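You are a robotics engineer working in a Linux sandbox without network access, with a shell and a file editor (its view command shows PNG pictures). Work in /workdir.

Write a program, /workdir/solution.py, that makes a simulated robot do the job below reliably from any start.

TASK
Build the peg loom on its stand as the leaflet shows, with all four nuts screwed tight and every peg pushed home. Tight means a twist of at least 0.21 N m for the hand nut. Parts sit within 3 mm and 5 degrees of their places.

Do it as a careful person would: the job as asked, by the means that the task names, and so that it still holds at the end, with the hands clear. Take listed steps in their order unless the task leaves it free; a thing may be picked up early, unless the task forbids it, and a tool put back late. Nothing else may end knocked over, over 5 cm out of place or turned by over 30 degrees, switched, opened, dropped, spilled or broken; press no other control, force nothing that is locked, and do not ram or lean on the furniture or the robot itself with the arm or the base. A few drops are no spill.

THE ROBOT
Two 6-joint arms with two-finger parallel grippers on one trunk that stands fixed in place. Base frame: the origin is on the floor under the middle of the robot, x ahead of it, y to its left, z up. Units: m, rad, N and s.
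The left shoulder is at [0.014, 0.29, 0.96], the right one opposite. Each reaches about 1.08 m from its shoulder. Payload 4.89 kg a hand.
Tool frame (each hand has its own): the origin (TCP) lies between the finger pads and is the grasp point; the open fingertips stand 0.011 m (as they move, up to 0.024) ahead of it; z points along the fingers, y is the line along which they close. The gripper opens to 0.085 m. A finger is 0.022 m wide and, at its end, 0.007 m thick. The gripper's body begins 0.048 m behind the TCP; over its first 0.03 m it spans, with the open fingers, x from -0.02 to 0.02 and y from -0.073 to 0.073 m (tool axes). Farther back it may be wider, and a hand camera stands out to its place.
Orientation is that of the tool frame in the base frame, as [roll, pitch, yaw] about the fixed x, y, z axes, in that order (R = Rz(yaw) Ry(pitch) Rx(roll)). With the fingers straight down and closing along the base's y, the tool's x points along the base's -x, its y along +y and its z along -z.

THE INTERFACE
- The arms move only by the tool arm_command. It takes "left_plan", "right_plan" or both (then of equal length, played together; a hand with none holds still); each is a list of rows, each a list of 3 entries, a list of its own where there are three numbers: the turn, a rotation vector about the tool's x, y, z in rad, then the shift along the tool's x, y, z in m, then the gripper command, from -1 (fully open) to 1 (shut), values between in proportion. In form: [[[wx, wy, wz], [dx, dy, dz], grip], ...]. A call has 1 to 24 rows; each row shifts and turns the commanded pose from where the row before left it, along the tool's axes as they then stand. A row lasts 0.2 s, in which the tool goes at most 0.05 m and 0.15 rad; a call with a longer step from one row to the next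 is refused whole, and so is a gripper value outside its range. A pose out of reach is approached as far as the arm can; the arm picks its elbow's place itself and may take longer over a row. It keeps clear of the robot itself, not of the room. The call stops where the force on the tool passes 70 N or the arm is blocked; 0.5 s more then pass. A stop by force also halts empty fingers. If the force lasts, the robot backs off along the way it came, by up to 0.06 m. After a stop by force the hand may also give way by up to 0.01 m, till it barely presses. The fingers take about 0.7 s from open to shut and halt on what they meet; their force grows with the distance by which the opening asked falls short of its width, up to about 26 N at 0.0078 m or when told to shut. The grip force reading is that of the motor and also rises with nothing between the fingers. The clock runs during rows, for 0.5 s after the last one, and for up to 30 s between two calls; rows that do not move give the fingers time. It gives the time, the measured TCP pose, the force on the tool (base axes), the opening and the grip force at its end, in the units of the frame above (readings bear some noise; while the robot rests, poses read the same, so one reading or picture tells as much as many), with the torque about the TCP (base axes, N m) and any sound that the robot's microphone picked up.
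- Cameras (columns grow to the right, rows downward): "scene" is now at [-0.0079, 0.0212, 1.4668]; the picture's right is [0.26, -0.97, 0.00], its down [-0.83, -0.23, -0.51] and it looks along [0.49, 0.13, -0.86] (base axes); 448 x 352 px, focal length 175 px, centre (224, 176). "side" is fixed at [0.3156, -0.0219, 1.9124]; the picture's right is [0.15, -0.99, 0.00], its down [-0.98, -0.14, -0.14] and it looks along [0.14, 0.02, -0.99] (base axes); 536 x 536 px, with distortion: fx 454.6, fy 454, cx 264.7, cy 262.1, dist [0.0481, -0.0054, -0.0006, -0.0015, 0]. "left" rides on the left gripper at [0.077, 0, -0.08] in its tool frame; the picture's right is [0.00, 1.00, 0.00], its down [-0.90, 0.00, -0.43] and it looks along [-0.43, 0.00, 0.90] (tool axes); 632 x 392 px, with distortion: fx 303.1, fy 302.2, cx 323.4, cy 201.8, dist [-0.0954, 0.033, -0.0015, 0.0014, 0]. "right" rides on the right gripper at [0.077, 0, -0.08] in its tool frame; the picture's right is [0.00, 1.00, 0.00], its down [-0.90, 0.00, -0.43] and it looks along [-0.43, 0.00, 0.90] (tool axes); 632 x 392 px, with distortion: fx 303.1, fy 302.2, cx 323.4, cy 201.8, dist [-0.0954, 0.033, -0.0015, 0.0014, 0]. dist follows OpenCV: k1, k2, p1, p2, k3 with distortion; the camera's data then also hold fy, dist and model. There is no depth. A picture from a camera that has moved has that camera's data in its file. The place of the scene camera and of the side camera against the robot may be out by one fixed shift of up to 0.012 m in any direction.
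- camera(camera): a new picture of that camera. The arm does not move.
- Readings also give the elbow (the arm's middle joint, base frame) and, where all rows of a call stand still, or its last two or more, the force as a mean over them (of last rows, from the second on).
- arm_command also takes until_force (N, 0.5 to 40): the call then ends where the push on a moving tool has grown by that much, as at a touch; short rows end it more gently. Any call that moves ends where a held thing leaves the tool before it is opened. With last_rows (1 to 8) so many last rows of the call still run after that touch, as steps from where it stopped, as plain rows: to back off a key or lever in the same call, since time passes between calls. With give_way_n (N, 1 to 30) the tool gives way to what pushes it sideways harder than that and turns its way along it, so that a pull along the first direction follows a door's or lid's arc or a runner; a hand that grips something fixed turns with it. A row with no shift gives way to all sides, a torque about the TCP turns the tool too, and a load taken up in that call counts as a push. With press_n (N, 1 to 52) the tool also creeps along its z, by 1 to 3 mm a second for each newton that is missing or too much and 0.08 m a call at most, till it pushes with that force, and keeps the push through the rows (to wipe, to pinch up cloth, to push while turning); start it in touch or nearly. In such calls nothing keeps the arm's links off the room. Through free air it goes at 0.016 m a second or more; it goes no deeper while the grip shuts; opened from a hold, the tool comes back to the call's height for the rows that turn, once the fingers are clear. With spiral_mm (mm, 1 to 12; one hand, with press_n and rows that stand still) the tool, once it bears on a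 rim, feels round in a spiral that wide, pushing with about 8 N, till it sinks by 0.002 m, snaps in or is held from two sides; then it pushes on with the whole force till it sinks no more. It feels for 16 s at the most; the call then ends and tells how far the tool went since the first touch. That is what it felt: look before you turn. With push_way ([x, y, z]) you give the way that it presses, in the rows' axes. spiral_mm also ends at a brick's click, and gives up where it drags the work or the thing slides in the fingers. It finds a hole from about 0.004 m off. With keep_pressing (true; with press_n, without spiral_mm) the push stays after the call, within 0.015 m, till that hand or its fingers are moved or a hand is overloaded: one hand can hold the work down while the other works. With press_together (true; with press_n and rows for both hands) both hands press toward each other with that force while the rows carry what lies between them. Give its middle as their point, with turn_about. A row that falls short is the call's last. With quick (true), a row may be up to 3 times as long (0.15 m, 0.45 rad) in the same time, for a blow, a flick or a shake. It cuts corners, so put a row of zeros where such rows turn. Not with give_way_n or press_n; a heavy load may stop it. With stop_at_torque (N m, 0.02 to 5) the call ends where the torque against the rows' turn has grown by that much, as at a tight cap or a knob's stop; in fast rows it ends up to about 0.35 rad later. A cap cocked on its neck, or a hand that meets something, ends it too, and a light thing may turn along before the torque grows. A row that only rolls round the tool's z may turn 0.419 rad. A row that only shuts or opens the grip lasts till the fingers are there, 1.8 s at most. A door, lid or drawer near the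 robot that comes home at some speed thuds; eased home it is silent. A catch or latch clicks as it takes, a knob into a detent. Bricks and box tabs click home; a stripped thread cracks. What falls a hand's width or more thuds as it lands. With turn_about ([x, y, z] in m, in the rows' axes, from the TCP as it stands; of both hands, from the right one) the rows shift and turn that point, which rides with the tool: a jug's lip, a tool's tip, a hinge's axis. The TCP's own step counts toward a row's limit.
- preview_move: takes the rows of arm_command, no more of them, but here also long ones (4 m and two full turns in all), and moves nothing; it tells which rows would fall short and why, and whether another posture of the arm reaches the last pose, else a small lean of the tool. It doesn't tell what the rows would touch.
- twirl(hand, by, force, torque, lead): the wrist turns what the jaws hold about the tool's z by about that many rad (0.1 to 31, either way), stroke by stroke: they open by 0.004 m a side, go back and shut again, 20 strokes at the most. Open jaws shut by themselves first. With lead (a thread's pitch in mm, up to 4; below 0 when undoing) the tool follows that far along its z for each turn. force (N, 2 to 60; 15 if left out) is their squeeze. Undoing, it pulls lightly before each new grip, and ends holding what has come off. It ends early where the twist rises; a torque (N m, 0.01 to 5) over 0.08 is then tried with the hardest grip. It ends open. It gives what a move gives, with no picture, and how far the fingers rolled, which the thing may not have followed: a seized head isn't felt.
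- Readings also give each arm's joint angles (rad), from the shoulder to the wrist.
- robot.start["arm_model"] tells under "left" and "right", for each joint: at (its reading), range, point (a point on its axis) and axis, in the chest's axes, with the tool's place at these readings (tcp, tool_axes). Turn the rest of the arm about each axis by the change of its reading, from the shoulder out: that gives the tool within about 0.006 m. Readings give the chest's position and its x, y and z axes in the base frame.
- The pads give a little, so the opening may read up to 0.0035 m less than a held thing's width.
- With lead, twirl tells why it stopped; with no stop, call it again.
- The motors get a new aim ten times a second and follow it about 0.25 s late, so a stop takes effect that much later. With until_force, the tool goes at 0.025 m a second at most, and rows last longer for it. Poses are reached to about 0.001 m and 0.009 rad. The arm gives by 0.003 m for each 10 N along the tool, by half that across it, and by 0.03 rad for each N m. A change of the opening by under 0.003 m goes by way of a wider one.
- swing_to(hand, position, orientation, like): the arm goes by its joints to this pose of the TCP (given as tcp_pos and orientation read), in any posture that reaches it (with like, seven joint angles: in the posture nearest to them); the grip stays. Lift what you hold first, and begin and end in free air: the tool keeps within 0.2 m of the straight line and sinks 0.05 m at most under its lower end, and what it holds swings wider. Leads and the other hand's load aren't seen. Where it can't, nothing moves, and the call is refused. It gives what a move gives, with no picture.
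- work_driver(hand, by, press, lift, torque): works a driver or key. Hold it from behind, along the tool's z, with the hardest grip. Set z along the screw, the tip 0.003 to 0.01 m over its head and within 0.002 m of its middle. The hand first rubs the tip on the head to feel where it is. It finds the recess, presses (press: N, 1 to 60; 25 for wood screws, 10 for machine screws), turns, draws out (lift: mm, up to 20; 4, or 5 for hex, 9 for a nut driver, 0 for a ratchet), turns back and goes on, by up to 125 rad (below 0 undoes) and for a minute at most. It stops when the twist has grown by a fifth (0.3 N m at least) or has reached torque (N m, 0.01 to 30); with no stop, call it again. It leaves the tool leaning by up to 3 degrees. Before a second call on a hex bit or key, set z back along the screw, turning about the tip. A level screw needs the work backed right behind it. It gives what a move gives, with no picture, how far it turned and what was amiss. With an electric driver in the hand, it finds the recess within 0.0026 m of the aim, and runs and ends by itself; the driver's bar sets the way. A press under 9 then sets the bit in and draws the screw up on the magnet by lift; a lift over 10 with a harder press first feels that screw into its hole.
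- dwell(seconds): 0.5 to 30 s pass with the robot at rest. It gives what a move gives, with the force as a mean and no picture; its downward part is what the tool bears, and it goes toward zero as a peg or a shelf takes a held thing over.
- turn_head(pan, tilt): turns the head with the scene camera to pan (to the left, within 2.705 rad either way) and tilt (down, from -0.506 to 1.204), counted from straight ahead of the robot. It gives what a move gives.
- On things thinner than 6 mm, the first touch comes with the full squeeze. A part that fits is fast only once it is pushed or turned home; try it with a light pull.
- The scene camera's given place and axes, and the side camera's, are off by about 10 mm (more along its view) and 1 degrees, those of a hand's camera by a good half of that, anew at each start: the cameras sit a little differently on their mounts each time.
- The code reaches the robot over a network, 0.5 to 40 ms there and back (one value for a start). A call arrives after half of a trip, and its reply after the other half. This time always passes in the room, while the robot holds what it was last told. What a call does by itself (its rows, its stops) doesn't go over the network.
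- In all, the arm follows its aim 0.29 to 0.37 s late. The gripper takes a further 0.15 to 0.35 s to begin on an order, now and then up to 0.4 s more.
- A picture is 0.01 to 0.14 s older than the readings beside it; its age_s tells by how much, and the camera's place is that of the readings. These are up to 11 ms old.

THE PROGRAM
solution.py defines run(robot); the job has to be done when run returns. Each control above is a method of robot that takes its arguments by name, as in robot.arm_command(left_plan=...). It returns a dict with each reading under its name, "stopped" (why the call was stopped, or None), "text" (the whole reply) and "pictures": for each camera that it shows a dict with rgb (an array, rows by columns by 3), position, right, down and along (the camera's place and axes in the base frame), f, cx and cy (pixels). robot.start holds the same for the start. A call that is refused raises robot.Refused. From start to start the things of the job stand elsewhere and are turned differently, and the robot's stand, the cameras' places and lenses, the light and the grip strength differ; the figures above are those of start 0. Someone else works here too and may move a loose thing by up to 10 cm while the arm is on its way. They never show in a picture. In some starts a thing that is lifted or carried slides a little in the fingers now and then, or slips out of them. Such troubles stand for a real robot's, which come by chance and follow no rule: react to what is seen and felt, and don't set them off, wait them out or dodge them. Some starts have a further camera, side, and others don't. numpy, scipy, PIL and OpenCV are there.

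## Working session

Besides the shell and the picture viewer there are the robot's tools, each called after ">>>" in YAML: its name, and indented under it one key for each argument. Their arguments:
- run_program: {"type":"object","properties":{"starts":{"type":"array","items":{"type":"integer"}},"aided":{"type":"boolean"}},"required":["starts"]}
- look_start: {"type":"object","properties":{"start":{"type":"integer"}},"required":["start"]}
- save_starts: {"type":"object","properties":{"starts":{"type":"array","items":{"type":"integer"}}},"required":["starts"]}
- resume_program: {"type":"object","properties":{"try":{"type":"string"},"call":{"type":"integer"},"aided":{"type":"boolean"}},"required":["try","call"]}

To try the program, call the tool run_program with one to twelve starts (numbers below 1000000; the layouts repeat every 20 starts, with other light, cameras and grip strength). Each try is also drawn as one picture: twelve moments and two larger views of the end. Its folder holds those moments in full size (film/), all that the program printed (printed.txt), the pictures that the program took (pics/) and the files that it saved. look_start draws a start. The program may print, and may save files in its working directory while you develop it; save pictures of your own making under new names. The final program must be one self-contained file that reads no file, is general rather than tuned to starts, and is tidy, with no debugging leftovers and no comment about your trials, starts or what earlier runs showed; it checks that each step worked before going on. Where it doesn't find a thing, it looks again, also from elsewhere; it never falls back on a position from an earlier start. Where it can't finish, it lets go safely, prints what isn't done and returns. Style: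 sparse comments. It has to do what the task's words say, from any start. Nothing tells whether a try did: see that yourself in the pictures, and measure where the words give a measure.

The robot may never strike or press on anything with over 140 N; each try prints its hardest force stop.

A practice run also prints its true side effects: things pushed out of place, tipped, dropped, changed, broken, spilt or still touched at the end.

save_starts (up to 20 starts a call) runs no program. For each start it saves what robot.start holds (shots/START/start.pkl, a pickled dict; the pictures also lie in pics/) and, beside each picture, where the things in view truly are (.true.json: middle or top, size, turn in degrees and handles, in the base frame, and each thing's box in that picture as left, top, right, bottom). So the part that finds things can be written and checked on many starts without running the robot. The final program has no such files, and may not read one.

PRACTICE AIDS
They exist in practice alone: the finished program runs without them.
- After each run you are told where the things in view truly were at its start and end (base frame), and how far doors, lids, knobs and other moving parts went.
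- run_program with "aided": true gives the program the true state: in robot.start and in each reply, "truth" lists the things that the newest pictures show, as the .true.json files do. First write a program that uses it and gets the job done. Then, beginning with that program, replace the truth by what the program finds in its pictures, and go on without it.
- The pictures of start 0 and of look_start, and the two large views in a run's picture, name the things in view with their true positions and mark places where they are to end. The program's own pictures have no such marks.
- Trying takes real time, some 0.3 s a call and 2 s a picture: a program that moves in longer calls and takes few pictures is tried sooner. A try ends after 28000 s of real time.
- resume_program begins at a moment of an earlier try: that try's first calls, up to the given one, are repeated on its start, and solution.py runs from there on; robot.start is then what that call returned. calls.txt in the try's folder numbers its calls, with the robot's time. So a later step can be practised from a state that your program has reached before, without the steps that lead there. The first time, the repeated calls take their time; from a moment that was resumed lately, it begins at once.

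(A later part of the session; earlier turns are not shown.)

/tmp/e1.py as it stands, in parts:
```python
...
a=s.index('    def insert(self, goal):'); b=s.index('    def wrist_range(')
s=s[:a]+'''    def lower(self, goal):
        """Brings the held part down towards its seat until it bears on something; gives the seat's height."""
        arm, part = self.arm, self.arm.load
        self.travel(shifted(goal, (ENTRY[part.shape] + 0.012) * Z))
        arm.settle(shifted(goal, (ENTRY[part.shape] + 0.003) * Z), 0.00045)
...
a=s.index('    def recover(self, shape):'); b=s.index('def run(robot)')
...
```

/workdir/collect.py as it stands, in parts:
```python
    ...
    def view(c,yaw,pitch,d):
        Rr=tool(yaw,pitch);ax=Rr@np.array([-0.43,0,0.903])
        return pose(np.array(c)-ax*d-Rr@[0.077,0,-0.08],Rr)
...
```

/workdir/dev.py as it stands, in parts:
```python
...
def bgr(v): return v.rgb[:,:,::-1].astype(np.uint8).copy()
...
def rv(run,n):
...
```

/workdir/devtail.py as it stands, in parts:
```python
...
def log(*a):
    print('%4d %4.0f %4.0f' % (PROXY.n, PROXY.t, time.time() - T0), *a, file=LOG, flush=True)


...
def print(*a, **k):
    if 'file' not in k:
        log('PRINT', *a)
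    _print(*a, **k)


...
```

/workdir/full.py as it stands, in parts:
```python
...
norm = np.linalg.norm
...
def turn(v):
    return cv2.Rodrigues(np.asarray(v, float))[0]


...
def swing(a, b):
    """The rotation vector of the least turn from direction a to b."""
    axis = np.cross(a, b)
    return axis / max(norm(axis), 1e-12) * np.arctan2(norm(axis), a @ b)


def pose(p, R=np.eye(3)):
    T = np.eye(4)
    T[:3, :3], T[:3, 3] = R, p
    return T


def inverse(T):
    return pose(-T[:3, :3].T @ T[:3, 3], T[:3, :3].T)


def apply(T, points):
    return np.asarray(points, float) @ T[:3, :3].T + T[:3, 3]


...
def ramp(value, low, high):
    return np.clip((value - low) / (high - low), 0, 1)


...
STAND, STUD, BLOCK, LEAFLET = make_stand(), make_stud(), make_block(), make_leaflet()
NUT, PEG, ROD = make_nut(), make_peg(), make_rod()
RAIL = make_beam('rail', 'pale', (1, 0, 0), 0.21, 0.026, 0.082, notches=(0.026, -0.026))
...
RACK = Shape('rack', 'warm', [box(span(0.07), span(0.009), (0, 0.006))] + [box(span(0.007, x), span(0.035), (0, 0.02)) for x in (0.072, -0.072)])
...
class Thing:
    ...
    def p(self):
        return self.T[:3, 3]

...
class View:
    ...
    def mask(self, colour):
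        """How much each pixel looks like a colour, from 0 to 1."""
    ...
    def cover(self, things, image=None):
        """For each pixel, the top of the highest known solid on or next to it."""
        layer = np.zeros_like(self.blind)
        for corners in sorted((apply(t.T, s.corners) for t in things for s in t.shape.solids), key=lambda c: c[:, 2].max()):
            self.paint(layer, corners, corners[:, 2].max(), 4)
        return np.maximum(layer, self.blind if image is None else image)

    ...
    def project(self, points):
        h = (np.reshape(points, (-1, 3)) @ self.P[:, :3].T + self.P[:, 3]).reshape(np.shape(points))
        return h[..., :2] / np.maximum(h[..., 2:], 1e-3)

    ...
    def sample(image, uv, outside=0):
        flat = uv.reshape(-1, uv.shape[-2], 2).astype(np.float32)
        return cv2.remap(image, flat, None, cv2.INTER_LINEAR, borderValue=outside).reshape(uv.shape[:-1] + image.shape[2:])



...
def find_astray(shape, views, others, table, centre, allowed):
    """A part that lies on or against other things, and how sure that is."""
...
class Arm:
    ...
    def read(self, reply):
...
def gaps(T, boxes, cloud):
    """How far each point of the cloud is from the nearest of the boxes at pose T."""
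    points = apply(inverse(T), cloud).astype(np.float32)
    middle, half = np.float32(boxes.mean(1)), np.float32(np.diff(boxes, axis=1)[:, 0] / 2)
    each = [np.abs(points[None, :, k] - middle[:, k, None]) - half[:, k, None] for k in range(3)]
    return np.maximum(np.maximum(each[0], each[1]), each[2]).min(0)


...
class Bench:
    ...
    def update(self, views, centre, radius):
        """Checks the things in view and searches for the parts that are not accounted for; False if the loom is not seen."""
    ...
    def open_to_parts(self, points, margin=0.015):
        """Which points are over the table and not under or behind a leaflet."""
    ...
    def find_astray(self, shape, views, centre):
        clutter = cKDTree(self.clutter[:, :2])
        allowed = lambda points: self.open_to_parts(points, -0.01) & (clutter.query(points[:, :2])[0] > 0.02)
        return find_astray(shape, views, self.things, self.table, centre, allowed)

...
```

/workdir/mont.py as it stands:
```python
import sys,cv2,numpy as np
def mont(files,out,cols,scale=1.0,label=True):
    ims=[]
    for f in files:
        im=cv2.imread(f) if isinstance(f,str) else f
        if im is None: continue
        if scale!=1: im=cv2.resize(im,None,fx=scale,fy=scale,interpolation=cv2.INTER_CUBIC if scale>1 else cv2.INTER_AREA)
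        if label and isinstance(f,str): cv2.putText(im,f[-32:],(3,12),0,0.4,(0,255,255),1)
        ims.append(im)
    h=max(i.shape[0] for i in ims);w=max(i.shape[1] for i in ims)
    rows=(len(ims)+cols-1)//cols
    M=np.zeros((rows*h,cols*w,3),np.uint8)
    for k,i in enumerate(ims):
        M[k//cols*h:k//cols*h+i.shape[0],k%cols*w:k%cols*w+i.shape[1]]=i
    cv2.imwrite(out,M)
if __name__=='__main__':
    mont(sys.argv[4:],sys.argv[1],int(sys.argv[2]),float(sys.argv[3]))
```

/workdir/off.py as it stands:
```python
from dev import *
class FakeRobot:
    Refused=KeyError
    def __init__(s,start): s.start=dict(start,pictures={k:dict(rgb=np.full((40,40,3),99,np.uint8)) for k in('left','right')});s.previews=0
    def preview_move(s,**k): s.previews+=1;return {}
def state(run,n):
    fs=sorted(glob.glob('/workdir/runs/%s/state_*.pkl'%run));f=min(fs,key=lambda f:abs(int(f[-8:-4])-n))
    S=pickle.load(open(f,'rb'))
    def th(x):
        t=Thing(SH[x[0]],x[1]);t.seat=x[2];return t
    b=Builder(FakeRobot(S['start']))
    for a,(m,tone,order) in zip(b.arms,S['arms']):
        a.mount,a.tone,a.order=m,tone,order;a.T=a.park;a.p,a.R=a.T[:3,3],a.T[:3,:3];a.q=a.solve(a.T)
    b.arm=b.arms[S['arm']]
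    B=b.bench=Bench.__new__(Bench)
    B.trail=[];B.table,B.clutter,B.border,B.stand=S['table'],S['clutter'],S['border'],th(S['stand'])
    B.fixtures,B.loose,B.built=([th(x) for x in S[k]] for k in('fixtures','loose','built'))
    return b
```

```bash
cd /workdir; cat > lit.py <<'E'
from dev import *
def rounds():
    out=[]
    for d in sorted(glob.glob('/workdir/runs/038_start*')):
        run=d.split('/')[-1];cur=None;k=0
        for l in open(d+'/log.txt'):
            w=l.split()
            if 'ROUND END' in l: out.append((run,cur));cur=None
            elif 'ROUND' in l: cur=[]
            elif cur is not None and len(w)>3 and w[3]=='look': cur.append(int(w[0]))
    return out
def scene(run,ns):
    data=[rv(run,n) for n in ns];views=[d[0] for d in data];things=data[-1][1];stand=things[0]
    tr={}
    for v in views:
        for t in v.truth or []:
            if t['name']=='warp peg' and norm(np.array(t['centre'])-stand.p)<0.3 and not any(x.shape is PEG and norm(x.p-t['centre'])<0.02 for x in things):
                if not any(norm(np.array(k)-t['centre'])<0.005 for k in tr): tr[tuple(t['centre'])]=t
    return views,things,list(tr.values())
if __name__=='__main__':
    R=rounds();ims=[]
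    for run,ns in R:
        views,things,tr=scene(run,ns)
        last=ns==[n for r,n in R if r==run][-1]
        if last:
            for t in tr: print(run[-2:],(apply(inverse(things[0].T),t['centre'])*1000).round(),t['yaw'],t['tilt'],t['size'])
            v=views[3];c=v.project(things[0].p+0.03*Z)
            ims.append(cv2.getRectSubPix(bgr(v),(320,320),tuple(map(float,c))))
    cv2.imwrite('v/a.png',np.vstack([np.hstack(ims[:4]),np.hstack(ims[4:8])]))
E
python lit.py
```

```text
62 [  6. -73.  30.] -36.0 118 [0.013, 0.013, 0.039]
62 [  50. -157.   15.] 33.0 119 [0.013, 0.013, 0.039]
62 [-60.  17.   8.] -105.0 90 [0.013, 0.013, 0.039]
62 [-66. -10.   7.] 44.0 90 [0.013, 0.013, 0.039]
62 [10. 12. 24.] -76.0 90 [0.013, 0.013, 0.039]
62 [-1. 57. 24.] -68.0 90 [0.013, 0.013, 0.039]
62 [-18. -56.  24.] 90.0 90 [0.013, 0.013, 0.039]
63 [ -8. -27.  23.] 176.0 90 [0.013, 0.013, 0.039]
63 [-10. -93.  44.] -175.0 91 [0.013, 0.013, 0.039]
63 [ 47. 223.   7.] 169.0 90 [0.013, 0.013, 0.039]
63 [-39.  38.  19.] -170.0 180 [0.013, 0.013, 0.039]
63 [-207.  -75.    7.] 152.0 90 [0.013, 0.013, 0.039]
63 [ 11. -73.  32.] 56.0 43 [0.013, 0.013, 0.039]
63 [-19.  33.  23.] -141.0 90 [0.013, 0.013, 0.039]
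66 [ 2. 99. 57.] -116.0 0 [0.013, 0.013, 0.039]
66 [29. 36. 21.] 96.0 77 [0.013, 0.013, 0.039]
66 [ 10. -75.  33.] -43.0 40 [0.013, 0.013, 0.039]
66 [ 14. 173.   7.] -159.0 90 [0.013, 0.013, 0.039]
66 [-64.   7.   7.] 7.0 90 [0.013, 0.013, 0.039]
66 [-16.  67.  23.] 5.0 93 [0.013, 0.013, 0.039]
66 [ 2. 32. 23.] -18.0 90 [0.013, 0.013, 0.039]
67 [47. 97. 46.] 88.0 90 [0.013, 0.013, 0.039]
67 [-41. -74.  14.] 82.0 115 [0.013, 0.013, 0.039]
67 [ -82. -134.    7.] -53.0 90 [0.013, 0.013, 0.039]
67 [  1. -47.  24.] 163.0 90 [0.013, 0.013, 0.039]
67 [  46. -152.    8.] -3.0 90 [0.013, 0.013, 0.039]
67 [-5. 67. 24.] -177.0 93 [0.013, 0.013, 0.039]
67 [-27. -34.  23.] -34.0 90 [0.013, 0.013, 0.039]
67 [-20.   0.  24.] 38.0 90 [0.013, 0.013, 0.039]
68 [-38. 213.   8.] -2.0 90 [0.013, 0.013, 0.039]
68 [ 74. 268.   8.] 49.0 90 [0.013, 0.013, 0.039]
68 [  7. -58.  24.] -40.0 90 [0.013, 0.013, 0.039]
68 [ 5. 50. 37.] 166.0 0 [0.013, 0.013, 0.039]
68 [-24. -65.  23.] 46.0 90 [0.013, 0.013, 0.039]
68 [89. 72.  7.] 68.0 90 [0.013, 0.013, 0.039]
68 [   1. -131.   16.] -115.0 127 [0.013, 0.013, 0.039]
70 [ 51. -66.   7.] -95.0 90 [0.013, 0.013, 0.039]
70 [122.  36.   7.] 96.0 90 [0.013, 0.013, 0.039]
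70 [  37. -102.   44.] 87.0 91 [0.013, 0.013, 0.039]
72 [ 172. -184.    7.] -8.0 90 [0.013, 0.013, 0.039]
72 [-16. 101.  44.] -61.0 91 [0.013, 0.013, 0.039]
72 [  4. -61.  23.] 2.0 90 [0.013, 0.013, 0.039]
75 [-4. 33. 36.] -40.0 0 [0.013, 0.013, 0.039]
75 [117. -26.   7.] -66.0 90 [0.013, 0.013, 0.039]
```

View /workdir/v/a.png

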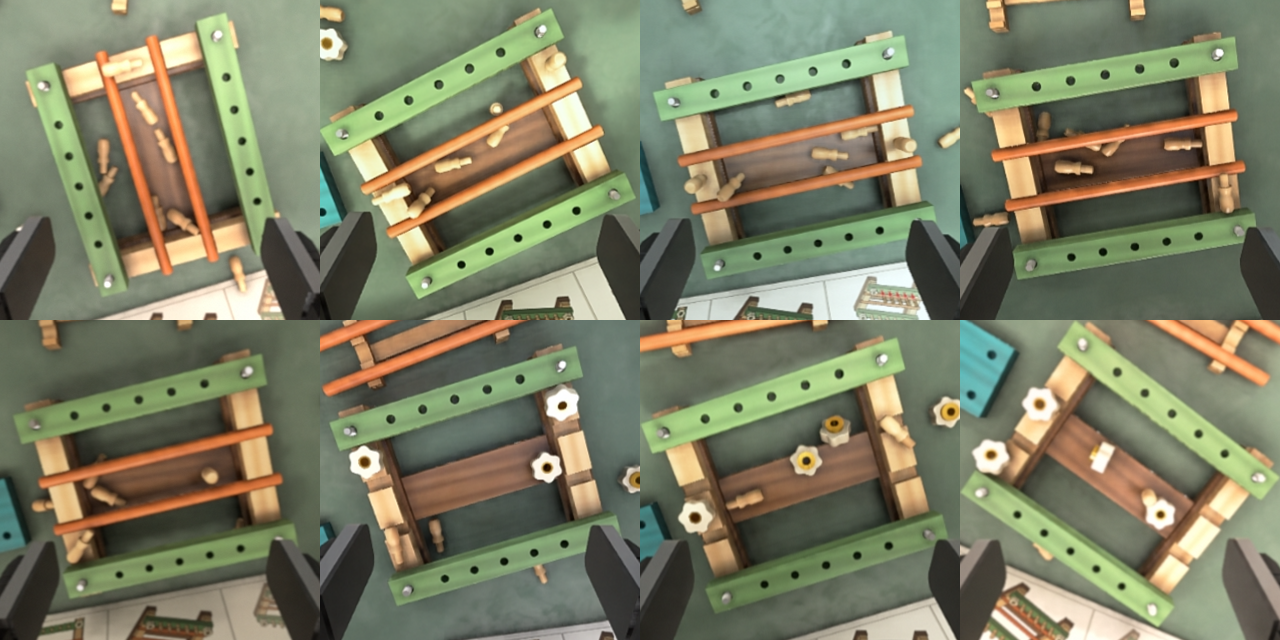

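```bash
cd /workdir; cat > t37.py <<'E'
from lit import *
from off import state
import full
if len(sys.argv)>1: exec(open(sys.argv[1]).read(),full.__dict__)
part_,parts=(int(sys.argv[2]),2) if len(sys.argv)>2 else (0,1)
def where(q):
    x,y,z=q
    if z<0.012: return 'table'
    if z>0.04 and abs(y)>0.08: return 'rail'
    if abs(x)<0.03 and abs(y)<0.085: return 'cross'
    return 'lean'
for run,ns in rounds()[part_::parts]:
    views,things,tr=scene(run,ns)
    if not tr: continue
    B=state(run,ns[0]).bench;st=things[0]
    tr=[t for t in tr if (np.abs(apply(inverse(st.T),t['centre'])[:2])<0.19).all()]
    clutter=cKDTree(B.clutter[:,:2]);allowed=lambda p:B.open_to_parts(p,-0.01)&(clutter.query(p[:,:2])[0]>0.02)
    out=[];left=list(tr);t0=time.time();use=views[3:8]
    for k in range(len(tr)+1):
        part,sure=full.find_astray(PEG,use,things,B.table,st.p,allowed)
        if part is None: break
        d=[norm(part.p-t['centre']) for t in left]
        if d and min(d)<0.014:
            t=left.pop(int(np.argmin(d)));out.append('%s %.2f(%.0f)'%(where(apply(inverse(st.T),t['centre'])),sure,1000*min(d)))
        else: out.append('FALSE %.2f %s'%(sure,(apply(inverse(st.T),part.p)*1000).round().astype(int)))
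        things=things+[part]
    print(run[-2:],ns[0],'%.0fs'%(time.time()-t0),'; '.join(out),'| MISSED',[where(apply(inverse(st.T),t['centre'])) for t in left],flush=True)
E
echo > p0.py; (python t37.py p0.py 0 > o0.txt 2>&1 & python t37.py p0.py 1 > o1.txt 2>&1; wait); sort o0.txt o1.txt
```

```text
62 265 3s table 1.29(1) | MISSED ['cross', 'cross']
62 332 4s table 1.34(2) | MISSED ['cross', 'cross', 'cross', 'cross']
62 384 8s table 1.43(8); lean 1.35(14); FALSE 0.87 [-81 -23   6] | MISSED ['cross', 'table', 'cross', 'cross', 'cross']
63 256 3s FALSE 0.24 [-175  -85   17] | MISSED ['rail', 'lean']
63 326 3s FALSE 0.74 [-177  -92    9] | MISSED ['cross', 'rail', 'lean']
63 377 2s FALSE 0.74 [-177  -91    7] | MISSED ['cross', 'rail', 'lean', 'cross', 'cross']
66 240 7s table 0.89(1); cross 0.66(1) | MISSED []
66 303 8s table 1.38(0); table 0.94(1); cross 0.68(1) | MISSED ['cross', 'cross']
66 355 7s table 1.39(1); table 0.98(1); cross 0.68(1) | MISSED ['rail', 'cross', 'cross', 'cross']
67 283 1s  | MISSED ['rail', 'cross', 'cross']
67 359 5s table 1.25(1); lean 0.96(1) | MISSED ['rail', 'cross', 'cross', 'cross']
67 419 9s table 1.27(0); table 0.52(11); lean 0.97(1) | MISSED ['rail', 'cross', 'cross', 'cross', 'cross']
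68 316 3s FALSE 0.88 [88 62 20] | MISSED ['cross', 'cross', 'table']
68 381 4s lean 1.13(10); table 0.38(9) | MISSED ['cross', 'cross']
68 435 5s lean 1.14(10); table 0.91(11) | MISSED ['cross', 'cross', 'cross']
70 332 7s table 1.35(1); FALSE 1.35 [ 58 167  11]; table 0.78(8) | MISSED ['rail']
72 300 6s FALSE 0.76 [-16 165  17]; FALSE 0.62 [-43  51  17]; table 0.75(3) | MISSED ['rail', 'cross']
75 296 4s FALSE 1.02 [124 -18  -3] | MISSED ['cross', 'table']
```

```bash
cd /workdir; cat > p1.py <<'E'
RIM = np.array([(t, s * r, 0, s) for t, r in ((-0.017, 0.0039), (-0.011, 0.0039), (-0.005, 0.0065), (0.001, 0.005), (0.008, 0.0065), (0.015, 0.0065)) for s in (1, -1)] + [(-0.0195, 0, -1, 0), (0.0195, 0, 1, 0)])
DELTA=(0.002,0.0015,0.0012,0.0012,0.0012,0.0012)
LO,HI=0.06,0.22
def silhouette_votes(view, cover, middles, axes, blur):
    sight = middles - view.p
    sight /= norm(sight, axis=1)[:, None]
    side = np.cross(axes, sight)
    side /= norm(side, axis=1)[:, None] + 1e-9
    ahead = np.cross(sight, side)
    slant = (axes * sight).sum(1)[:, None]
    bulge = np.abs(slant) * np.where(RIM[:, 2] > 0, 0.005, 0.0035 * RIM[:, 2])
    out = side[:, None] * RIM[:, 3:] + ahead[:, None] * RIM[:, 2:3]
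    rim = middles[:, None] + axes[:, None] * RIM[:, :1] + side[:, None] * RIM[:, 1:2] + ahead[:, None] * bulge[..., None]
    inner, outer = view.project(rim - blur * out), view.project(rim + blur * out)
    step = norm(np.log(view.sample(view.plain, inner, 1) + 0.05) - np.log(view.sample(view.plain, outer, 1) + 0.05), axis=2)
    visible = view.sample(cover, inner, 9) < rim[..., 2] + 0.003
    tan = view.sample(view.mask('tan'), inner)
    return (visible * (ramp(step, LO, HI) * tan - 0.5 * (1 - tan))).sum(1), visible.sum(1)

def find_peg(views, others, table, centre, allowed, dbg=None):
    rng = np.random.default_rng(0)
    covers = [view.cover(others) for view in views]
    cloud = np.concatenate([t.cloud for t in others if t.shape is not LEAFLET])
    cloud = cloud[norm((cloud - centre)[:, :2], axis=1) < 0.2]
    boxes = [(t.T, np.array([[s.corners.min(0), s.corners.max(0)] for s in t.shape.solids])) for t in others if t.shape is not LEAFLET and norm(t.p - centre) < 0.35]
    def score(middles, axes, blur):
        votes, count = np.sum([silhouette_votes(view, cover, middles, axes, blur) for view, cover in zip(views, covers)], axis=0)
        return votes / (count + len(RIM))
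    def fits(middles, axes):
        core = (middles[:, None] + axes[:, None] * np.array([[-0.012], [0], [0.014]])).reshape(-1, 3)
        room = np.min([gaps(T, b, core) for T, b in boxes] + [core[:, 2] - table], axis=0).reshape(-1, 3).min(1)
        return (room > 0.002) & (room < 0.009)
    N = 150000
    axes = rng.normal(0, 1, (N, 3)) * np.array([(1, 1, 0), (1, 1, 0), (1, 1, 0.7), (0, 0, 1)])[rng.integers(4, size=N)]
    axes /= norm(axes, axis=1)[:, None]
    middles = cloud[rng.integers(len(cloud), size=N)] + rng.uniform(-1, 1, (N, 3)) * (0.008, 0.008, 0)
    middles[:, 2] += 0.0065 + 0.013 * np.abs(axes[:, 2])
    ok = np.min([view.sample(np.maximum(view.mask('tan'), 0), view.project(middles[:, None].reshape(-1, 100, 3))).ravel() + (view.sample(cover, view.project(middles.reshape(-1, 100, 3)), 9).ravel() > middles[:, 2]) for view, cover in zip(views, covers)], axis=0) > 0.3
    middles, axes = middles[ok], axes[ok]
    n0 = len(middles)
    for blur, keep, spread in zip(DELTA, (600, 300, 100, 50, 50, 1), (0.002, 0.0015, 0.001, 0.0007, 0.0004, 0)):
        ok = fits(middles, axes)
        middles, axes = middles[ok][:30000], axes[ok][:30000]
        if dbg is not None: dbg.append(len(middles))
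        s = score(middles, axes, blur)
        best = np.argsort(-s)[:keep]
        result = s[best[0]], middles[best[0]], axes[best[0]]
        k = 8000 // keep
        middles, axes = np.tile(middles[best], (k, 1)), np.tile(axes[best], (k, 1))
        flip = np.where(rng.random((len(axes), 1)) < 0.15, -1, 1)
        middles = middles + rng.normal(0, spread, middles.shape) + axes * rng.normal(0, 2 * spread, (len(axes), 1))
        axes = axes * flip + rng.normal(0, spread * 80, axes.shape)
        axes /= norm(axes, axis=1)[:, None]
    return result

def find_astray(shape, views, others, table, centre, allowed):
    s, middle, axis = find_peg(views, others, table, centre, allowed)
    part = Thing(PEG, pose(middle, turn(swing(Z, axis))))
    return part, s
E
(python t37.py p1.py 0 > o0.txt 2>&1 & python t37.py p1.py 1 > o1.txt 2>&1; wait); sort o0.txt o1.txt
```

```text
62 265 19s cross 0.81(1); cross 0.57(2); FALSE 0.54 [  6 185  34]; FALSE 0.57 [ -3 173  68] | MISSED ['table']
62 332 23s cross 0.81(2); cross 0.79(1); cross 0.79(1); cross 0.70(2); FALSE 0.59 [ 15 -73  53]; FALSE 0.57 [11 11 34] | MISSED ['table']
62 384 37s cross 0.81(3); cross 0.81(1); cross 0.79(5); cross 0.69(4); FALSE 0.59 [12 11 35]; FALSE 0.58 [  5 -68  44]; FALSE 0.57 [ 0 55 33]; FALSE 0.54 [ -8 100  45] | MISSED ['lean', 'table', 'table']
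63 256 10s FALSE 0.58 [-53 100  56]; rail 0.57(10); FALSE 0.48 [65 92 43] | MISSED ['lean']
63 326 18s cross 0.65(2); FALSE 0.56 [-54  99  54]; rail 0.56(9); FALSE 0.48 [-26 -97  51] | MISSED ['lean']
63 377 21s cross 0.63(9); cross 0.66(1); cross 0.60(3); FALSE 0.56 [-53 100  55]; FALSE 0.47 [ 64 -81  34]; FALSE 0.50 [65 92 43] | MISSED ['rail', 'lean']
66 240 14s FALSE 0.74 [ -5 -99  56]; cross 0.74(2); FALSE 0.55 [-13  67  36] | MISSED ['table']
66 303 21s cross 0.81(1); FALSE 0.75 [ -5 -99  57]; cross 0.69(1); cross 0.65(1); FALSE 0.53 [ -9 -87  73]; FALSE 0.52 [-18  67  33] | MISSED ['table', 'table']
66 355 28s cross 0.81(1); FALSE 0.72 [ -5 -99  57]; rail 0.72(2); cross 0.74(2); cross 0.69(1); cross 0.65(1); FALSE 0.51 [-189  -75   26]; FALSE 0.51 [  0 -76  59] | MISSED ['table', 'table']
67 283 21s rail 0.75(1); cross 0.59(1); FALSE 0.60 [-166  -88   39]; cross 0.59(1) | MISSED []
67 359 30s rail 0.75(1); lean 0.71(4); FALSE 0.66 [-161  -91   39]; FALSE 0.62 [-172  -87   43]; FALSE 0.59 [-158   36   34]; cross 0.60(2); FALSE 0.58 [46 89 56] | MISSED ['table', 'cross', 'cross']
67 419 48s rail 0.74(2); lean 0.71(3); FALSE 0.67 [-162  -91   37]; cross 0.61(1); FALSE 0.60 [-175  -83   42]; FALSE 0.59 [-160   34   36]; FALSE 0.57 [53 87 53]; FALSE 0.55 [-44 -77  27]; FALSE 0.56 [ 61 -92  44] | MISSED ['table', 'cross', 'table', 'cross', 'cross']
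68 316 26s cross 0.65(8); FALSE 0.64 [-173  -72   38]; FALSE 0.59 [-178  -61   47]; FALSE 0.62 [-168   55   34] | MISSED ['cross', 'table']
68 381 27s FALSE 0.77 [ 47 -95  48]; cross 0.69(1); table 0.62(1); FALSE 0.64 [-174  -72   38]; lean 0.77(2) | MISSED ['cross']
68 435 25s FALSE 0.77 [ 47 -95  47]; lean 0.76(2); cross 0.73(2); cross 0.68(1); FALSE 0.61 [-167   55   34]; FALSE 0.60 [-174  -71   38] | MISSED ['cross', 'table']
70 332 17s rail 0.77(2); FALSE 0.67 [ 33 -90  48]; FALSE 0.67 [ 38 -90  58]; FALSE 0.66 [ 37 -64  14] | MISSED ['table', 'table']
72 300 10s FALSE 0.66 [-139   59   44]; cross 0.73(1); rail 0.70(3); FALSE 0.62 [-16  13  32] | MISSED ['table']
75 296 10s FALSE 0.57 [ 35 -96  43]; cross 0.59(1); FALSE 0.54 [-154 -120   34] | MISSED ['table']
```

```bash
cd /workdir; cat > p2.py <<'E'
RIM = np.array([(t, s * r, 0, s) for t, r in ((-0.017, 0.0039), (-0.011, 0.0039), (-0.005, 0.0065), (0.001, 0.005), (0.008, 0.0065), (0.015, 0.0065)) for s in (1, -1)] + [(-0.0195, 0, -1, 0), (0.0195, 0, 1, 0)])
import os
P=dict(LO=0.06,HI=0.22,TH=3,PRIOR=14,NEG=0.5,MISS=0.0);P.update(eval(os.environ.get('P','{}')))
def seams(view, things):
    image = np.zeros_like(view.blind)
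    for thing in things:
        for solid in thing.shape.solids:
            corners = apply(thing.T, solid.corners)
            for points in (corners, corners[corners[:, 2] > corners[:, 2].max() - 1e-4]):
                hull = cv2.convexHull(view.project(points).round().clip(-20000, 20000).astype(np.int32))
                cv2.polylines(image, [hull], True, 1, P['TH'] - 1)
    return image

def silhouette_votes(view, cover, seam, middles, axes, blur):
    sight = middles - view.p
    sight /= norm(sight, axis=1)[:, None]
    side = np.cross(axes, sight)
    side /= norm(side, axis=1)[:, None] + 1e-9
    ahead = np.cross(sight, side)
    slant = (axes * sight).sum(1)[:, None]
    bulge = np.abs(slant) * np.where(RIM[:, 2] > 0, 0.005, 0.0035 * RIM[:, 2])
    out = side[:, None] * RIM[:, 3:] + ahead[:, None] * RIM[:, 2:3]
    rim = middles[:, None] + axes[:, None] * RIM[:, :1] + side[:, None] * RIM[:, 1:2] + ahead[:, None] * bulge[..., None]
    inner, outer = view.project(rim - blur * out), view.project(rim + blur * out)
    step = norm(np.log(view.sample(view.plain, inner, 1) + 0.05) - np.log(view.sample(view.plain, outer, 1) + 0.05), axis=2)
    visible = view.sample(cover, inner, 9) < rim[..., 2] + 0.003
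    tan = view.sample(view.mask('tan'), inner)
    fresh = 1 - view.sample(seam, (inner + outer) / 2)
    edge = ramp(step, P['LO'], P['HI'])
    return (visible * (edge * tan * fresh - P['NEG'] * (1 - tan) - P['MISS'] * (1 - edge))).sum(1), (visible * (1 - (1 - fresh) * edge * tan)).sum(1)

def find_peg(views, others, table, centre, allowed, dbg=None):
    rng = np.random.default_rng(0)
    near = [t for t in others if t.shape is not LEAFLET and norm(t.p - centre) < 0.35]
    covers = [view.cover(others) for view in views]
    lines = [np.maximum(seams(view, near), np.float32(view.cover([t for t in near if t.shape in (PEG, NUT, RACK)]) > 0)) for view in views]
    cloud = np.concatenate([t.cloud for t in others if t.shape is STAND or t.shape is RAIL])
    cloud = cloud[norm((cloud - centre)[:, :2], axis=1) < 0.2]
    boxes = [(t.T, np.array([[s.corners.min(0), s.corners.max(0)] for s in t.shape.solids])) for t in near]
    def score(middles, axes, blur):
        votes, count = np.sum([silhouette_votes(view, cover, seam, middles, axes, blur) for view, cover, seam in zip(views, covers, lines)], axis=0)
        return votes / (count + P['PRIOR'])
    def fits(middles, axes):
        core = (middles[:, None] + axes[:, None] * np.array([[-0.012], [0], [0.014]])).reshape(-1, 3)
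        room = np.min([gaps(T, b, core) for T, b in boxes] + [core[:, 2] - table], axis=0).reshape(-1, 3).min(1)
        return (room > 0.002) & (room < 0.009)
    N = 100000
    axes = rng.normal(0, 1, (N, 3)) * np.array([(1, 1, 0), (1, 1, 0), (1, 1, 0.7), (0, 0, 1)])[rng.integers(4, size=N)]
    axes /= norm(axes, axis=1)[:, None]
    middles = cloud[rng.integers(len(cloud), size=N)] + rng.uniform(-1, 1, (N, 3)) * (0.008, 0.008, 0)
    middles[:, 2] += 0.0065 + 0.013 * np.abs(axes[:, 2])
    for blur, keep, spread in zip((0.002,0.0015,0.0012,0.0012,0.0012,0.0012), (600, 300, 100, 50, 50, 1), (0.002, 0.0015, 0.001, 0.0007, 0.0004, 0)):
        ok = fits(middles, axes)
        middles, axes = middles[ok][:30000], axes[ok][:30000]
        s = score(middles, axes, blur)
        best = np.argsort(-s)[:keep]
        result = s[best[0]], middles[best[0]], axes[best[0]]
        k = 6000 // keep
        middles, axes = np.tile(middles[best], (k, 1)), np.tile(axes[best], (k, 1))
        flip = np.where(rng.random((len(axes), 1)) < 0.15, -1, 1)
        middles = middles + rng.normal(0, spread, middles.shape) + axes * rng.normal(0, 2 * spread, (len(axes), 1))
        axes = axes * flip + rng.normal(0, spread * 80, axes.shape)
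        axes /= norm(axes, axis=1)[:, None]
    return result

def find_astray(shape, views, others, table, centre, allowed):
    s, middle, axis = find_peg(views, others, table, centre, allowed)
    part = Thing(PEG, pose(middle, turn(swing(Z, axis))))
    return part, s
E
cat > t38.py <<'E'
from lit import *
from off import state
import full
exec(open(sys.argv[1]).read(),full.__dict__)
part_=int(sys.argv[2]);sel=eval(os.environ.get('SEL','slice(3,8)'))
EXTRA={'66':[(-5,-99,57)],'68':[(47,-95,47)],'63':[(-53,100,56)]}
def where(q):
    x,y,z=q
    return 'table' if z<0.012 else 'rail' if z>0.04 and abs(y)>0.08 else 'cross' if abs(x)<0.03 and abs(y)<0.085 else 'lean'
R=rounds()
last=[(r,n) for r,n in R if n==[m for q,m in R if q==r][-1]]
first=[(r,n) for r,n in R if n==[m for q,m in R if q==r][0] and r[-2:]<'70']
for run,ns in (first+last)[part_::2]:
    views,things,tr=scene(run,ns)
    B=state(run,ns[0]).bench;st=things[0]
    left=[apply(inverse(st.T),t['centre']) for t in tr]+[np.array(x)/1000 for x in EXTRA.get(run[-2:],[])]
    left=[q for q in left if (np.abs(q[:2])<0.13).all()]
    out=[];t0=time.time();bad=0
    while bad<1:
        part,sure=full.find_astray(PEG,views[sel],things,B.table,st.p,None)
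        q=apply(inverse(st.T),part.p);d=[norm(q-t) for t in left]
        if d and min(d)<0.012: out.append('%s %.2f(%.0f)'%(where(left.pop(int(np.argmin(d)))),sure,1000*min(d)))
        else: out.append('F %.2f %s'%(sure,(q*1000).round().astype(int)));bad+=1
        things=things+[part]
    print(run[-2:],ns[0],'%.0fs'%(time.time()-t0),'; '.join(out),'| MISS',*[where(t) for t in left if where(t)!='table'],flush=True)
# clean looms
out=[]
for run in ['038_start%d'%s for s in (62,63,66,67,68,70,71,72,75)][part_::2]+['037_start74','037_start78'][part_::2]:
    ns=[];on=False
    for l in open('runs/%s/log.txt'%run):
        w=l.split()
        if w[3:4]==['audit'] and len(w)==4: on=True
        elif w[3:4]==['withdraw'] or 'take' in w: on=False
        elif on and w[3:4]==['look']: ns.append(int(w[0]))
    data=[rv(run,n) for n in ns[:5]];things=data[-1][1];B=state(run,ns[0]).bench
    part,sure=full.find_astray(PEG,[d[0] for d in data],things,B.table,things[0].p,None)
    out.append('%s %.2f %s'%(run[-2:],sure,(apply(inverse(things[0].T),part.p)*1000).round().astype(int)))
print('clean',*out)
E
cat > two.sh <<'E'
#!/bin/bash
(python "$@" 0 > o0.txt 2>&1 & python "$@" 1 > o1.txt 2>&1; wait); sort o0.txt o1.txt
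E
chmod +x two.sh; export OMP_NUM_THREADS=1; ./two.sh t38.py p2.py
```

```text
62 265 5s cross 0.80(1); cross 0.58(2); F 0.32 [ 66 -94  46] | MISS
62 384 9s cross 0.81(1); cross 0.81(2); cross 0.73(6); cross 0.67(4); F 0.48 [ -8 100  44] | MISS
63 256 5s rail 0.55(1); F 0.41 [-20 -92  52] | MISS rail lean
63 377 5s cross 0.65(1); cross 0.57(2); F 0.53 [ 23 -77  26] | MISS rail lean cross rail
66 240 6s cross 0.70(2); rail 0.70(1); F 0.32 [ 54 -90  41] | MISS
66 355 12s cross 0.74(1); cross 0.73(1); rail 0.68(1); rail 0.68(2); cross 0.65(2); cross 0.64(2); F 0.32 [ 52 -89  41] | MISS
67 283 8s rail 0.72(1); cross 0.58(1); cross 0.54(3); F 0.45 [ 62 -89  45] | MISS
67 419 9s rail 0.72(2); lean 0.69(2); cross 0.58(1); cross 0.51(11); F 0.60 [ -81 -133   11] | MISS cross cross
68 316 8s cross 0.61(1); cross 0.54(3); table 0.58(1); F 0.47 [ 63 -91  44] | MISS rail
68 435 5s rail 0.71(2); cross 0.70(3); F 0.70 [   2 -128   14] | MISS cross cross
70 332 4s rail 0.69(2); F 0.64 [ 38 -65  14] | MISS
72 300 5s cross 0.70(1); rail 0.66(1); F 0.61 [-16  13  32] | MISS
75 296 3s cross 0.59(0); F 0.52 [ 35 -97  41] | MISS
clean 62 0.50 [ 54 -79  34] 66 0.28 [ 53 -96  52] 68 0.58 [56 98 53] 71 0.35 [ 65 -94  45] 75 0.51 [ 21 -93  52] 74 0.47 [ 56 -98  50]
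clean 63 0.43 [ 51 -83  56] 67 0.52 [ 54 -95  52] 70 0.51 [21 91 54] 72 0.53 [ 22 -91  51] 78 0.43 [ 54 -95  50]
```

```bash
cd /workdir; cat > t39.py <<'E'
from lit import *
rows=[]
def row(views,st,q,k=5):
    return np.hstack([cv2.resize(cv2.getRectSubPix(bgr(v),(60,60),tuple(map(float,v.project(apply(st.T,np.array(q)/1000))))),None,fx=3,fy=3,interpolation=cv2.INTER_CUBIC) for v in views])
R=rounds()
for s,q in (('62',(-8,100,44)),('63',(-10,-93,44)),('67',(47,97,46)),('68',(56,98,53)),('72',(22,-91,51))):
    run='038_start'+s;rs=[n for r,n in R if r==run];ns=rs[-1] if s<'68' else rs[0]
    views,things,tr=scene(run,ns)
    rows.append(row(views[3:8]+views[8:10],things[0],q))
cv2.imwrite('v/a.png',np.vstack(rows))
E
python t39.py
```

```text
(no output)
```

View /workdir/v/a.png

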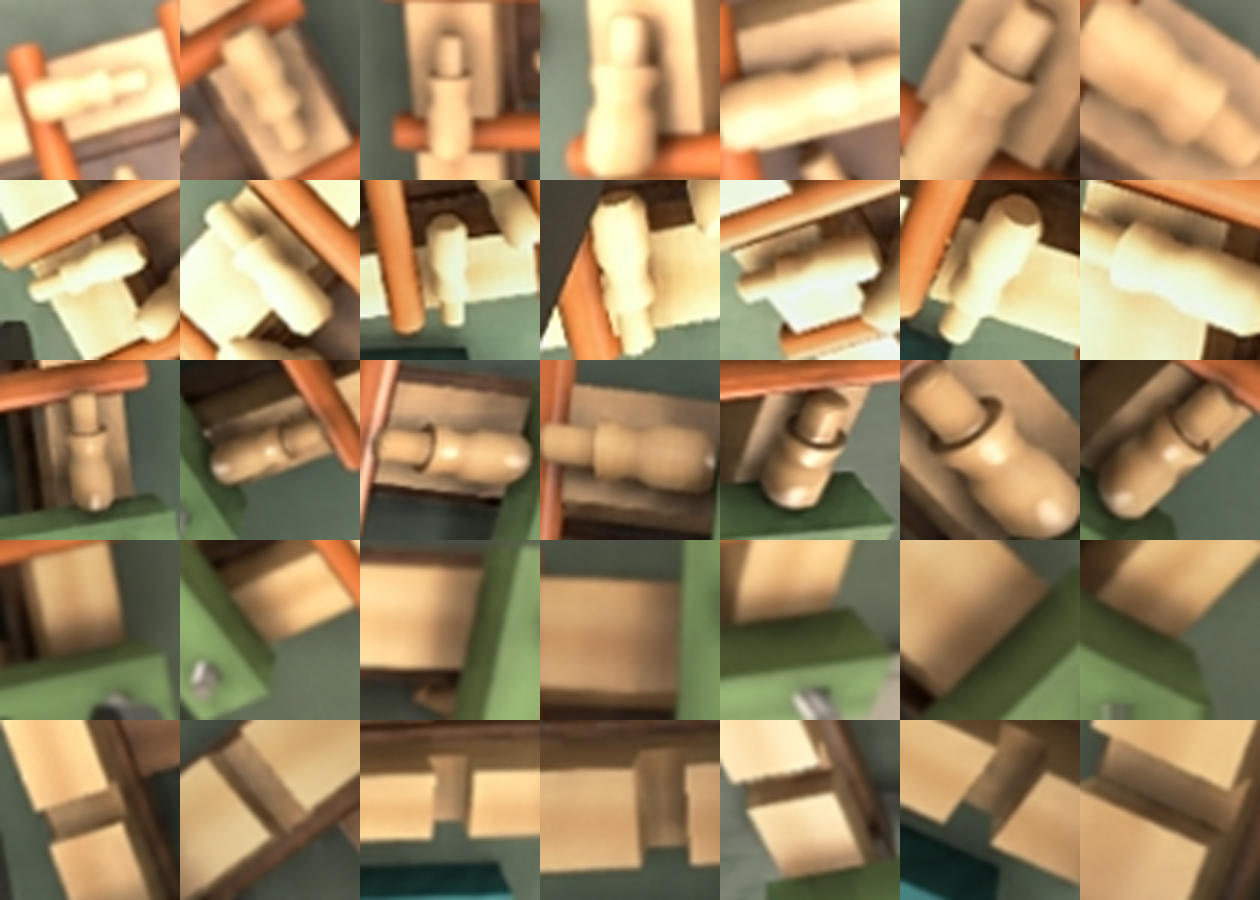

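```bash
cd /workdir; python - <<'E'
s=open('p2.py').read()
a=s.index("    inner, outer = view.project");b=s.index("    visible =")
s=s[:a]+'''    inner, outer = view.project(rim - (blur + P['IN']) * out), view.project(rim + blur * out)
    change = np.log(view.sample(view.plain, inner, 1) + 0.05) - np.log(view.sample(view.plain, outer, 1) + 0.05)
    step = np.maximum(change[..., 1], P['CH'] * np.abs(change[..., 0] - change[..., 1]))
'''+s[b:]
s=s.replace("P=dict(","P=dict(IN=0.0008,CH=1,").replace("LO=0.06,HI=0.22","LO=0.04,HI=0.16").replace("(inner + outer) / 2","view.project(rim)")
open('p3.py','w').write(s)
E
export OMP_NUM_THREADS=1; sed -i 's/(np.abs(q\[:2\])<0.13)/(np.abs(q[:2])<0.15)/; s/EXTRA={/EXTRA={"62":[(-8,100,44)],/' t38.py; ./two.sh t38.py p3.py; P="dict(MISS=0.3)" ./two.sh t38.py p3.py
```

```text
62 265 5s cross 0.82(1); cross 0.45(2); F 0.36 [ 54 -89  57] | MISS rail
62 384 10s cross 0.82(4); cross 0.83(2); cross 0.73(3); cross 0.67(4); rail 0.42(4); F 0.35 [ 50 -89  41] | MISS
63 256 5s rail 0.40(1); lean 0.41(11); F 0.37 [-28 -14  21] | MISS rail
63 377 11s cross 0.63(3); cross 0.57(4); cross 0.57(3); rail 0.40(2); lean 0.44(12); F 0.33 [-28 -51  19] | MISS rail
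66 240 6s cross 0.74(3); rail 0.46(6); F 0.39 [  0 -89  40] | MISS
66 355 12s cross 0.79(2); cross 0.69(3); cross 0.67(2); cross 0.64(2); rail 0.48(6); rail 0.44(7); F 0.40 [  2 -88  41] | MISS
67 283 8s rail 0.72(2); cross 0.62(3); cross 0.53(2); F 0.37 [ 2 90 40] | MISS
67 419 9s rail 0.71(3); lean 0.68(4); cross 0.60(2); cross 0.57(2); F 0.49 [ -76 -129   21] | MISS cross cross
68 316 9s cross 0.67(1); table 0.60(2); cross 0.55(6); rail 0.38(10); F 0.39 [ 1 94 41] | MISS
68 435 12s cross 0.72(2); rail 0.69(2); cross 0.69(1); lean 0.62(8); table 0.60(2); cross 0.52(5); F 0.41 [-54  94  41] | MISS
70 332 4s rail 0.68(2); F 0.71 [ 40 -64  13] | MISS
72 300 5s cross 0.71(2); rail 0.64(3); F 0.52 [-1 90 40] | MISS
75 296 3s cross 0.57(4); F 0.42 [ 49 -90  43] | MISS
clean 62 0.40 [ 53 -82  24] 66 0.30 [  2 -89  40] 68 0.40 [48 90 53] 71 0.33 [53 89 40] 75 0.32 [  50 -100   52] 74 0.41 [ 50 -87  53]
clean 63 0.35 [ 25 100  43] 67 0.38 [ 43 -87  52] 70 0.40 [  50 -100   51] 72 0.41 [ 34 -99  49] 78 0.34 [ 53 -89  40]
62 265 5s cross 0.82(1); cross 0.39(2); F 0.26 [ 55 -89  57] | MISS rail
62 384 12s cross 0.82(4); cross 0.82(2); cross 0.74(2); cross 0.67(4); rail 0.37(5); F 0.26 [ 38 -82  23] | MISS
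63 256 2s F 0.38 [-31  48  21] | MISS rail lean rail
63 377 12s cross 0.62(3); cross 0.57(4); cross 0.56(2); lean 0.40(12); rail 0.32(2); F 0.31 [-28 -17  22] | MISS rail
66 240 6s cross 0.74(3); rail 0.39(6); F 0.31 [ -1 -89  41] | MISS
66 355 13s cross 0.79(2); cross 0.67(2); cross 0.67(3); cross 0.64(2); rail 0.41(7); rail 0.35(8); F 0.34 [  0 -88  42] | MISS
67 283 8s rail 0.71(3); cross 0.59(3); cross 0.48(4); F 0.27 [ 53 -89  40] | MISS
67 419 14s rail 0.70(2); lean 0.68(1); cross 0.60(2); cross 0.57(2); table 0.63(5); cross 0.47(2); cross 0.38(1); F 0.27 [-52  90  45] | MISS
68 316 11s cross 0.64(1); table 0.60(2); cross 0.52(5); rail 0.30(11); F 0.28 [-54  94  41] | MISS
68 435 12s cross 0.72(2); rail 0.68(2); cross 0.67(1); table 0.60(1); lean 0.60(8); cross 0.50(6); F 0.40 [ 52 -88  41] | MISS
70 332 2s F 0.70 [ 40 -64  13] | MISS rail
72 300 6s cross 0.70(0); rail 0.63(3); F 0.45 [ 1 90 40] | MISS
75 296 4s cross 0.50(5); F 0.39 [ 50 -91  40] | MISS
clean 62 0.41 [ 53 -81  24] 66 0.20 [ 53 -89  41] 68 0.37 [ 47 -87  53] 71 0.25 [53 89 40] 75 0.25 [  52 -105   51] 74 0.36 [ 50 -87  52]
clean 63 0.30 [-28  56  23] 67 0.28 [ 53 -90  41] 70 0.29 [ 20 -85  52] 72 0.38 [ 11 -84  53] 78 0.26 [-29 -59  23]
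```

```bash
cd /workdir; python - <<'E'
s=open('p2.py').read()
a=s.index("    inner, outer = view.project");b=s.index("    visible =")
s=s[:a]+'''    inner, outer, beyond = (view.project(rim + k * blur * out) for k in (-1, 1, 3))
    a, b, c = (np.log(view.sample(view.plain, uv, 1) + 0.05) for uv in (inner, outer, beyond))
    step = np.minimum(norm(a - b, axis=2), norm(a - 2 * b + c, axis=2))
'''+s[b:]
s=s.replace("room = np.min([gaps(T, b, core) for T, b in boxes] + [core[:, 2] - table], axis=0).reshape(-1, 3).min(1)","room = (np.min([gaps(T, b, core) for T, b in boxes] + [core[:, 2] - table], axis=0).reshape(-1, 3) - (0.0039, 0.0065, 0.006)).min(1)")
s=s.replace("(room > 0.002) & (room < 0.009)","(room > -0.002) & (room < 0.003)").replace("[[-0.012], [0], [0.014]]","[[-0.015], [-0.005], [0.013]]")
open('p4.py','w').write(s)
E
export OMP_NUM_THREADS=1; ./two.sh t38.py p4.py; P="dict(LO=0.08,HI=0.3)" ./two.sh t38.py p4.py
```

```text
62 265 6s cross 0.80(2); cross 0.52(2); F 0.26 [ 52 -79  34] | MISS rail
62 384 12s cross 0.81(2); cross 0.81(1); cross 0.71(3); cross 0.60(3); rail 0.42(1); F 0.30 [ 51 -78  36] | MISS
63 256 5s rail 0.49(0); F 0.36 [-32  48  23] | MISS rail lean
63 377 11s cross 0.64(1); cross 0.57(2); cross 0.47(3); rail 0.44(1); F 0.31 [ 53 -79  34] | MISS rail lean
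66 240 7s cross 0.69(2); rail 0.60(1); F 0.22 [-49 -89  49] | MISS
66 355 14s cross 0.73(2); cross 0.71(1); rail 0.65(2); cross 0.60(1); rail 0.59(0); cross 0.60(1); F 0.21 [ 50 -82  34] | MISS
67 283 8s rail 0.68(3); cross 0.55(2); cross 0.52(1); F 0.29 [-50  90  47] | MISS
67 419 10s rail 0.68(2); cross 0.57(1); lean 0.66(2); cross 0.47(1); F 0.48 [ -80 -130   19] | MISS cross cross
68 316 8s cross 0.52(1); table 0.56(1); cross 0.52(2); F 0.31 [ 0 93 46] | MISS rail
68 435 13s cross 0.67(2); rail 0.66(1); lean 0.61(4); cross 0.58(1); table 0.54(2); cross 0.46(2); F 0.31 [ 0 93 43] | MISS
70 332 7s table 0.80(2); rail 0.62(2); F 0.41 [22 94 53] | MISS
72 300 6s cross 0.67(0); rail 0.65(1); F 0.57 [-17  12  34] | MISS
75 296 4s cross 0.50(1); F 0.36 [ 36 -98  44] | MISS
clean 62 0.45 [ 50 -79  34] 66 0.21 [-16 -83  57] 68 0.31 [-51  94  43] 71 0.26 [51 90 46] 75 0.43 [ 22 -95  55] 74 0.28 [52 91 54]
clean 63 0.25 [-28  56  22] 67 0.30 [-40  90  57] 70 0.46 [22 94 51] 72 0.49 [ 21 -94  52] 78 0.33 [-40  93  58]
62 265 5s cross 0.79(2); cross 0.46(3); F 0.20 [-40  17  22] | MISS rail
62 384 10s cross 0.81(2); cross 0.78(1); cross 0.69(4); cross 0.57(3); rail 0.36(1); F 0.22 [ 51 -78  36] | MISS
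63 256 4s rail 0.41(1); F 0.33 [-31  48  21] | MISS rail lean
63 377 9s cross 0.63(1); cross 0.56(2); cross 0.45(4); rail 0.38(0); F 0.28 [-32  49  20] | MISS rail lean
66 240 6s cross 0.66(3); rail 0.52(1); F 0.20 [ -1 -89  43] | MISS
66 355 14s cross 0.70(2); cross 0.67(2); cross 0.57(0); rail 0.56(2); rail 0.52(0); cross 0.58(1); F 0.15 [ 52 -89  46] | MISS
67 283 7s rail 0.62(3); cross 0.48(3); cross 0.48(1); F 0.24 [ 0 91 44] | MISS
67 419 15s rail 0.61(1); lean 0.64(2); cross 0.55(1); cross 0.46(1); table 0.45(11); cross 0.42(1); F 0.25 [-49  91  46] | MISS cross
68 316 7s cross 0.49(2); table 0.52(2); cross 0.48(2); F 0.26 [ 0 93 45] | MISS rail
68 435 16s cross 0.65(1); rail 0.59(1); lean 0.53(6); cross 0.52(1); cross 0.47(3); table 0.50(2); F 0.26 [-1 93 43] | MISS
70 332 8s rail 0.56(2); table 0.81(2); F 0.37 [22 93 52] | MISS
72 300 7s cross 0.65(0); rail 0.62(1); F 0.52 [-17  12  35] | MISS
75 296 4s cross 0.42(2); F 0.30 [ 50 -92  43] | MISS
clean 62 0.35 [ 56 -75  44] 66 0.18 [-15 -94  51] 68 0.27 [-41  94  60] 71 0.24 [51 90 46] 75 0.36 [ 22 -96  55] 74 0.18 [52 92 55]
clean 63 0.26 [22 94 49] 67 0.24 [ 1 92 43] 70 0.42 [ 20 -91  52] 72 0.40 [ 21 -91  54] 78 0.28 [-40  93  59]
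```

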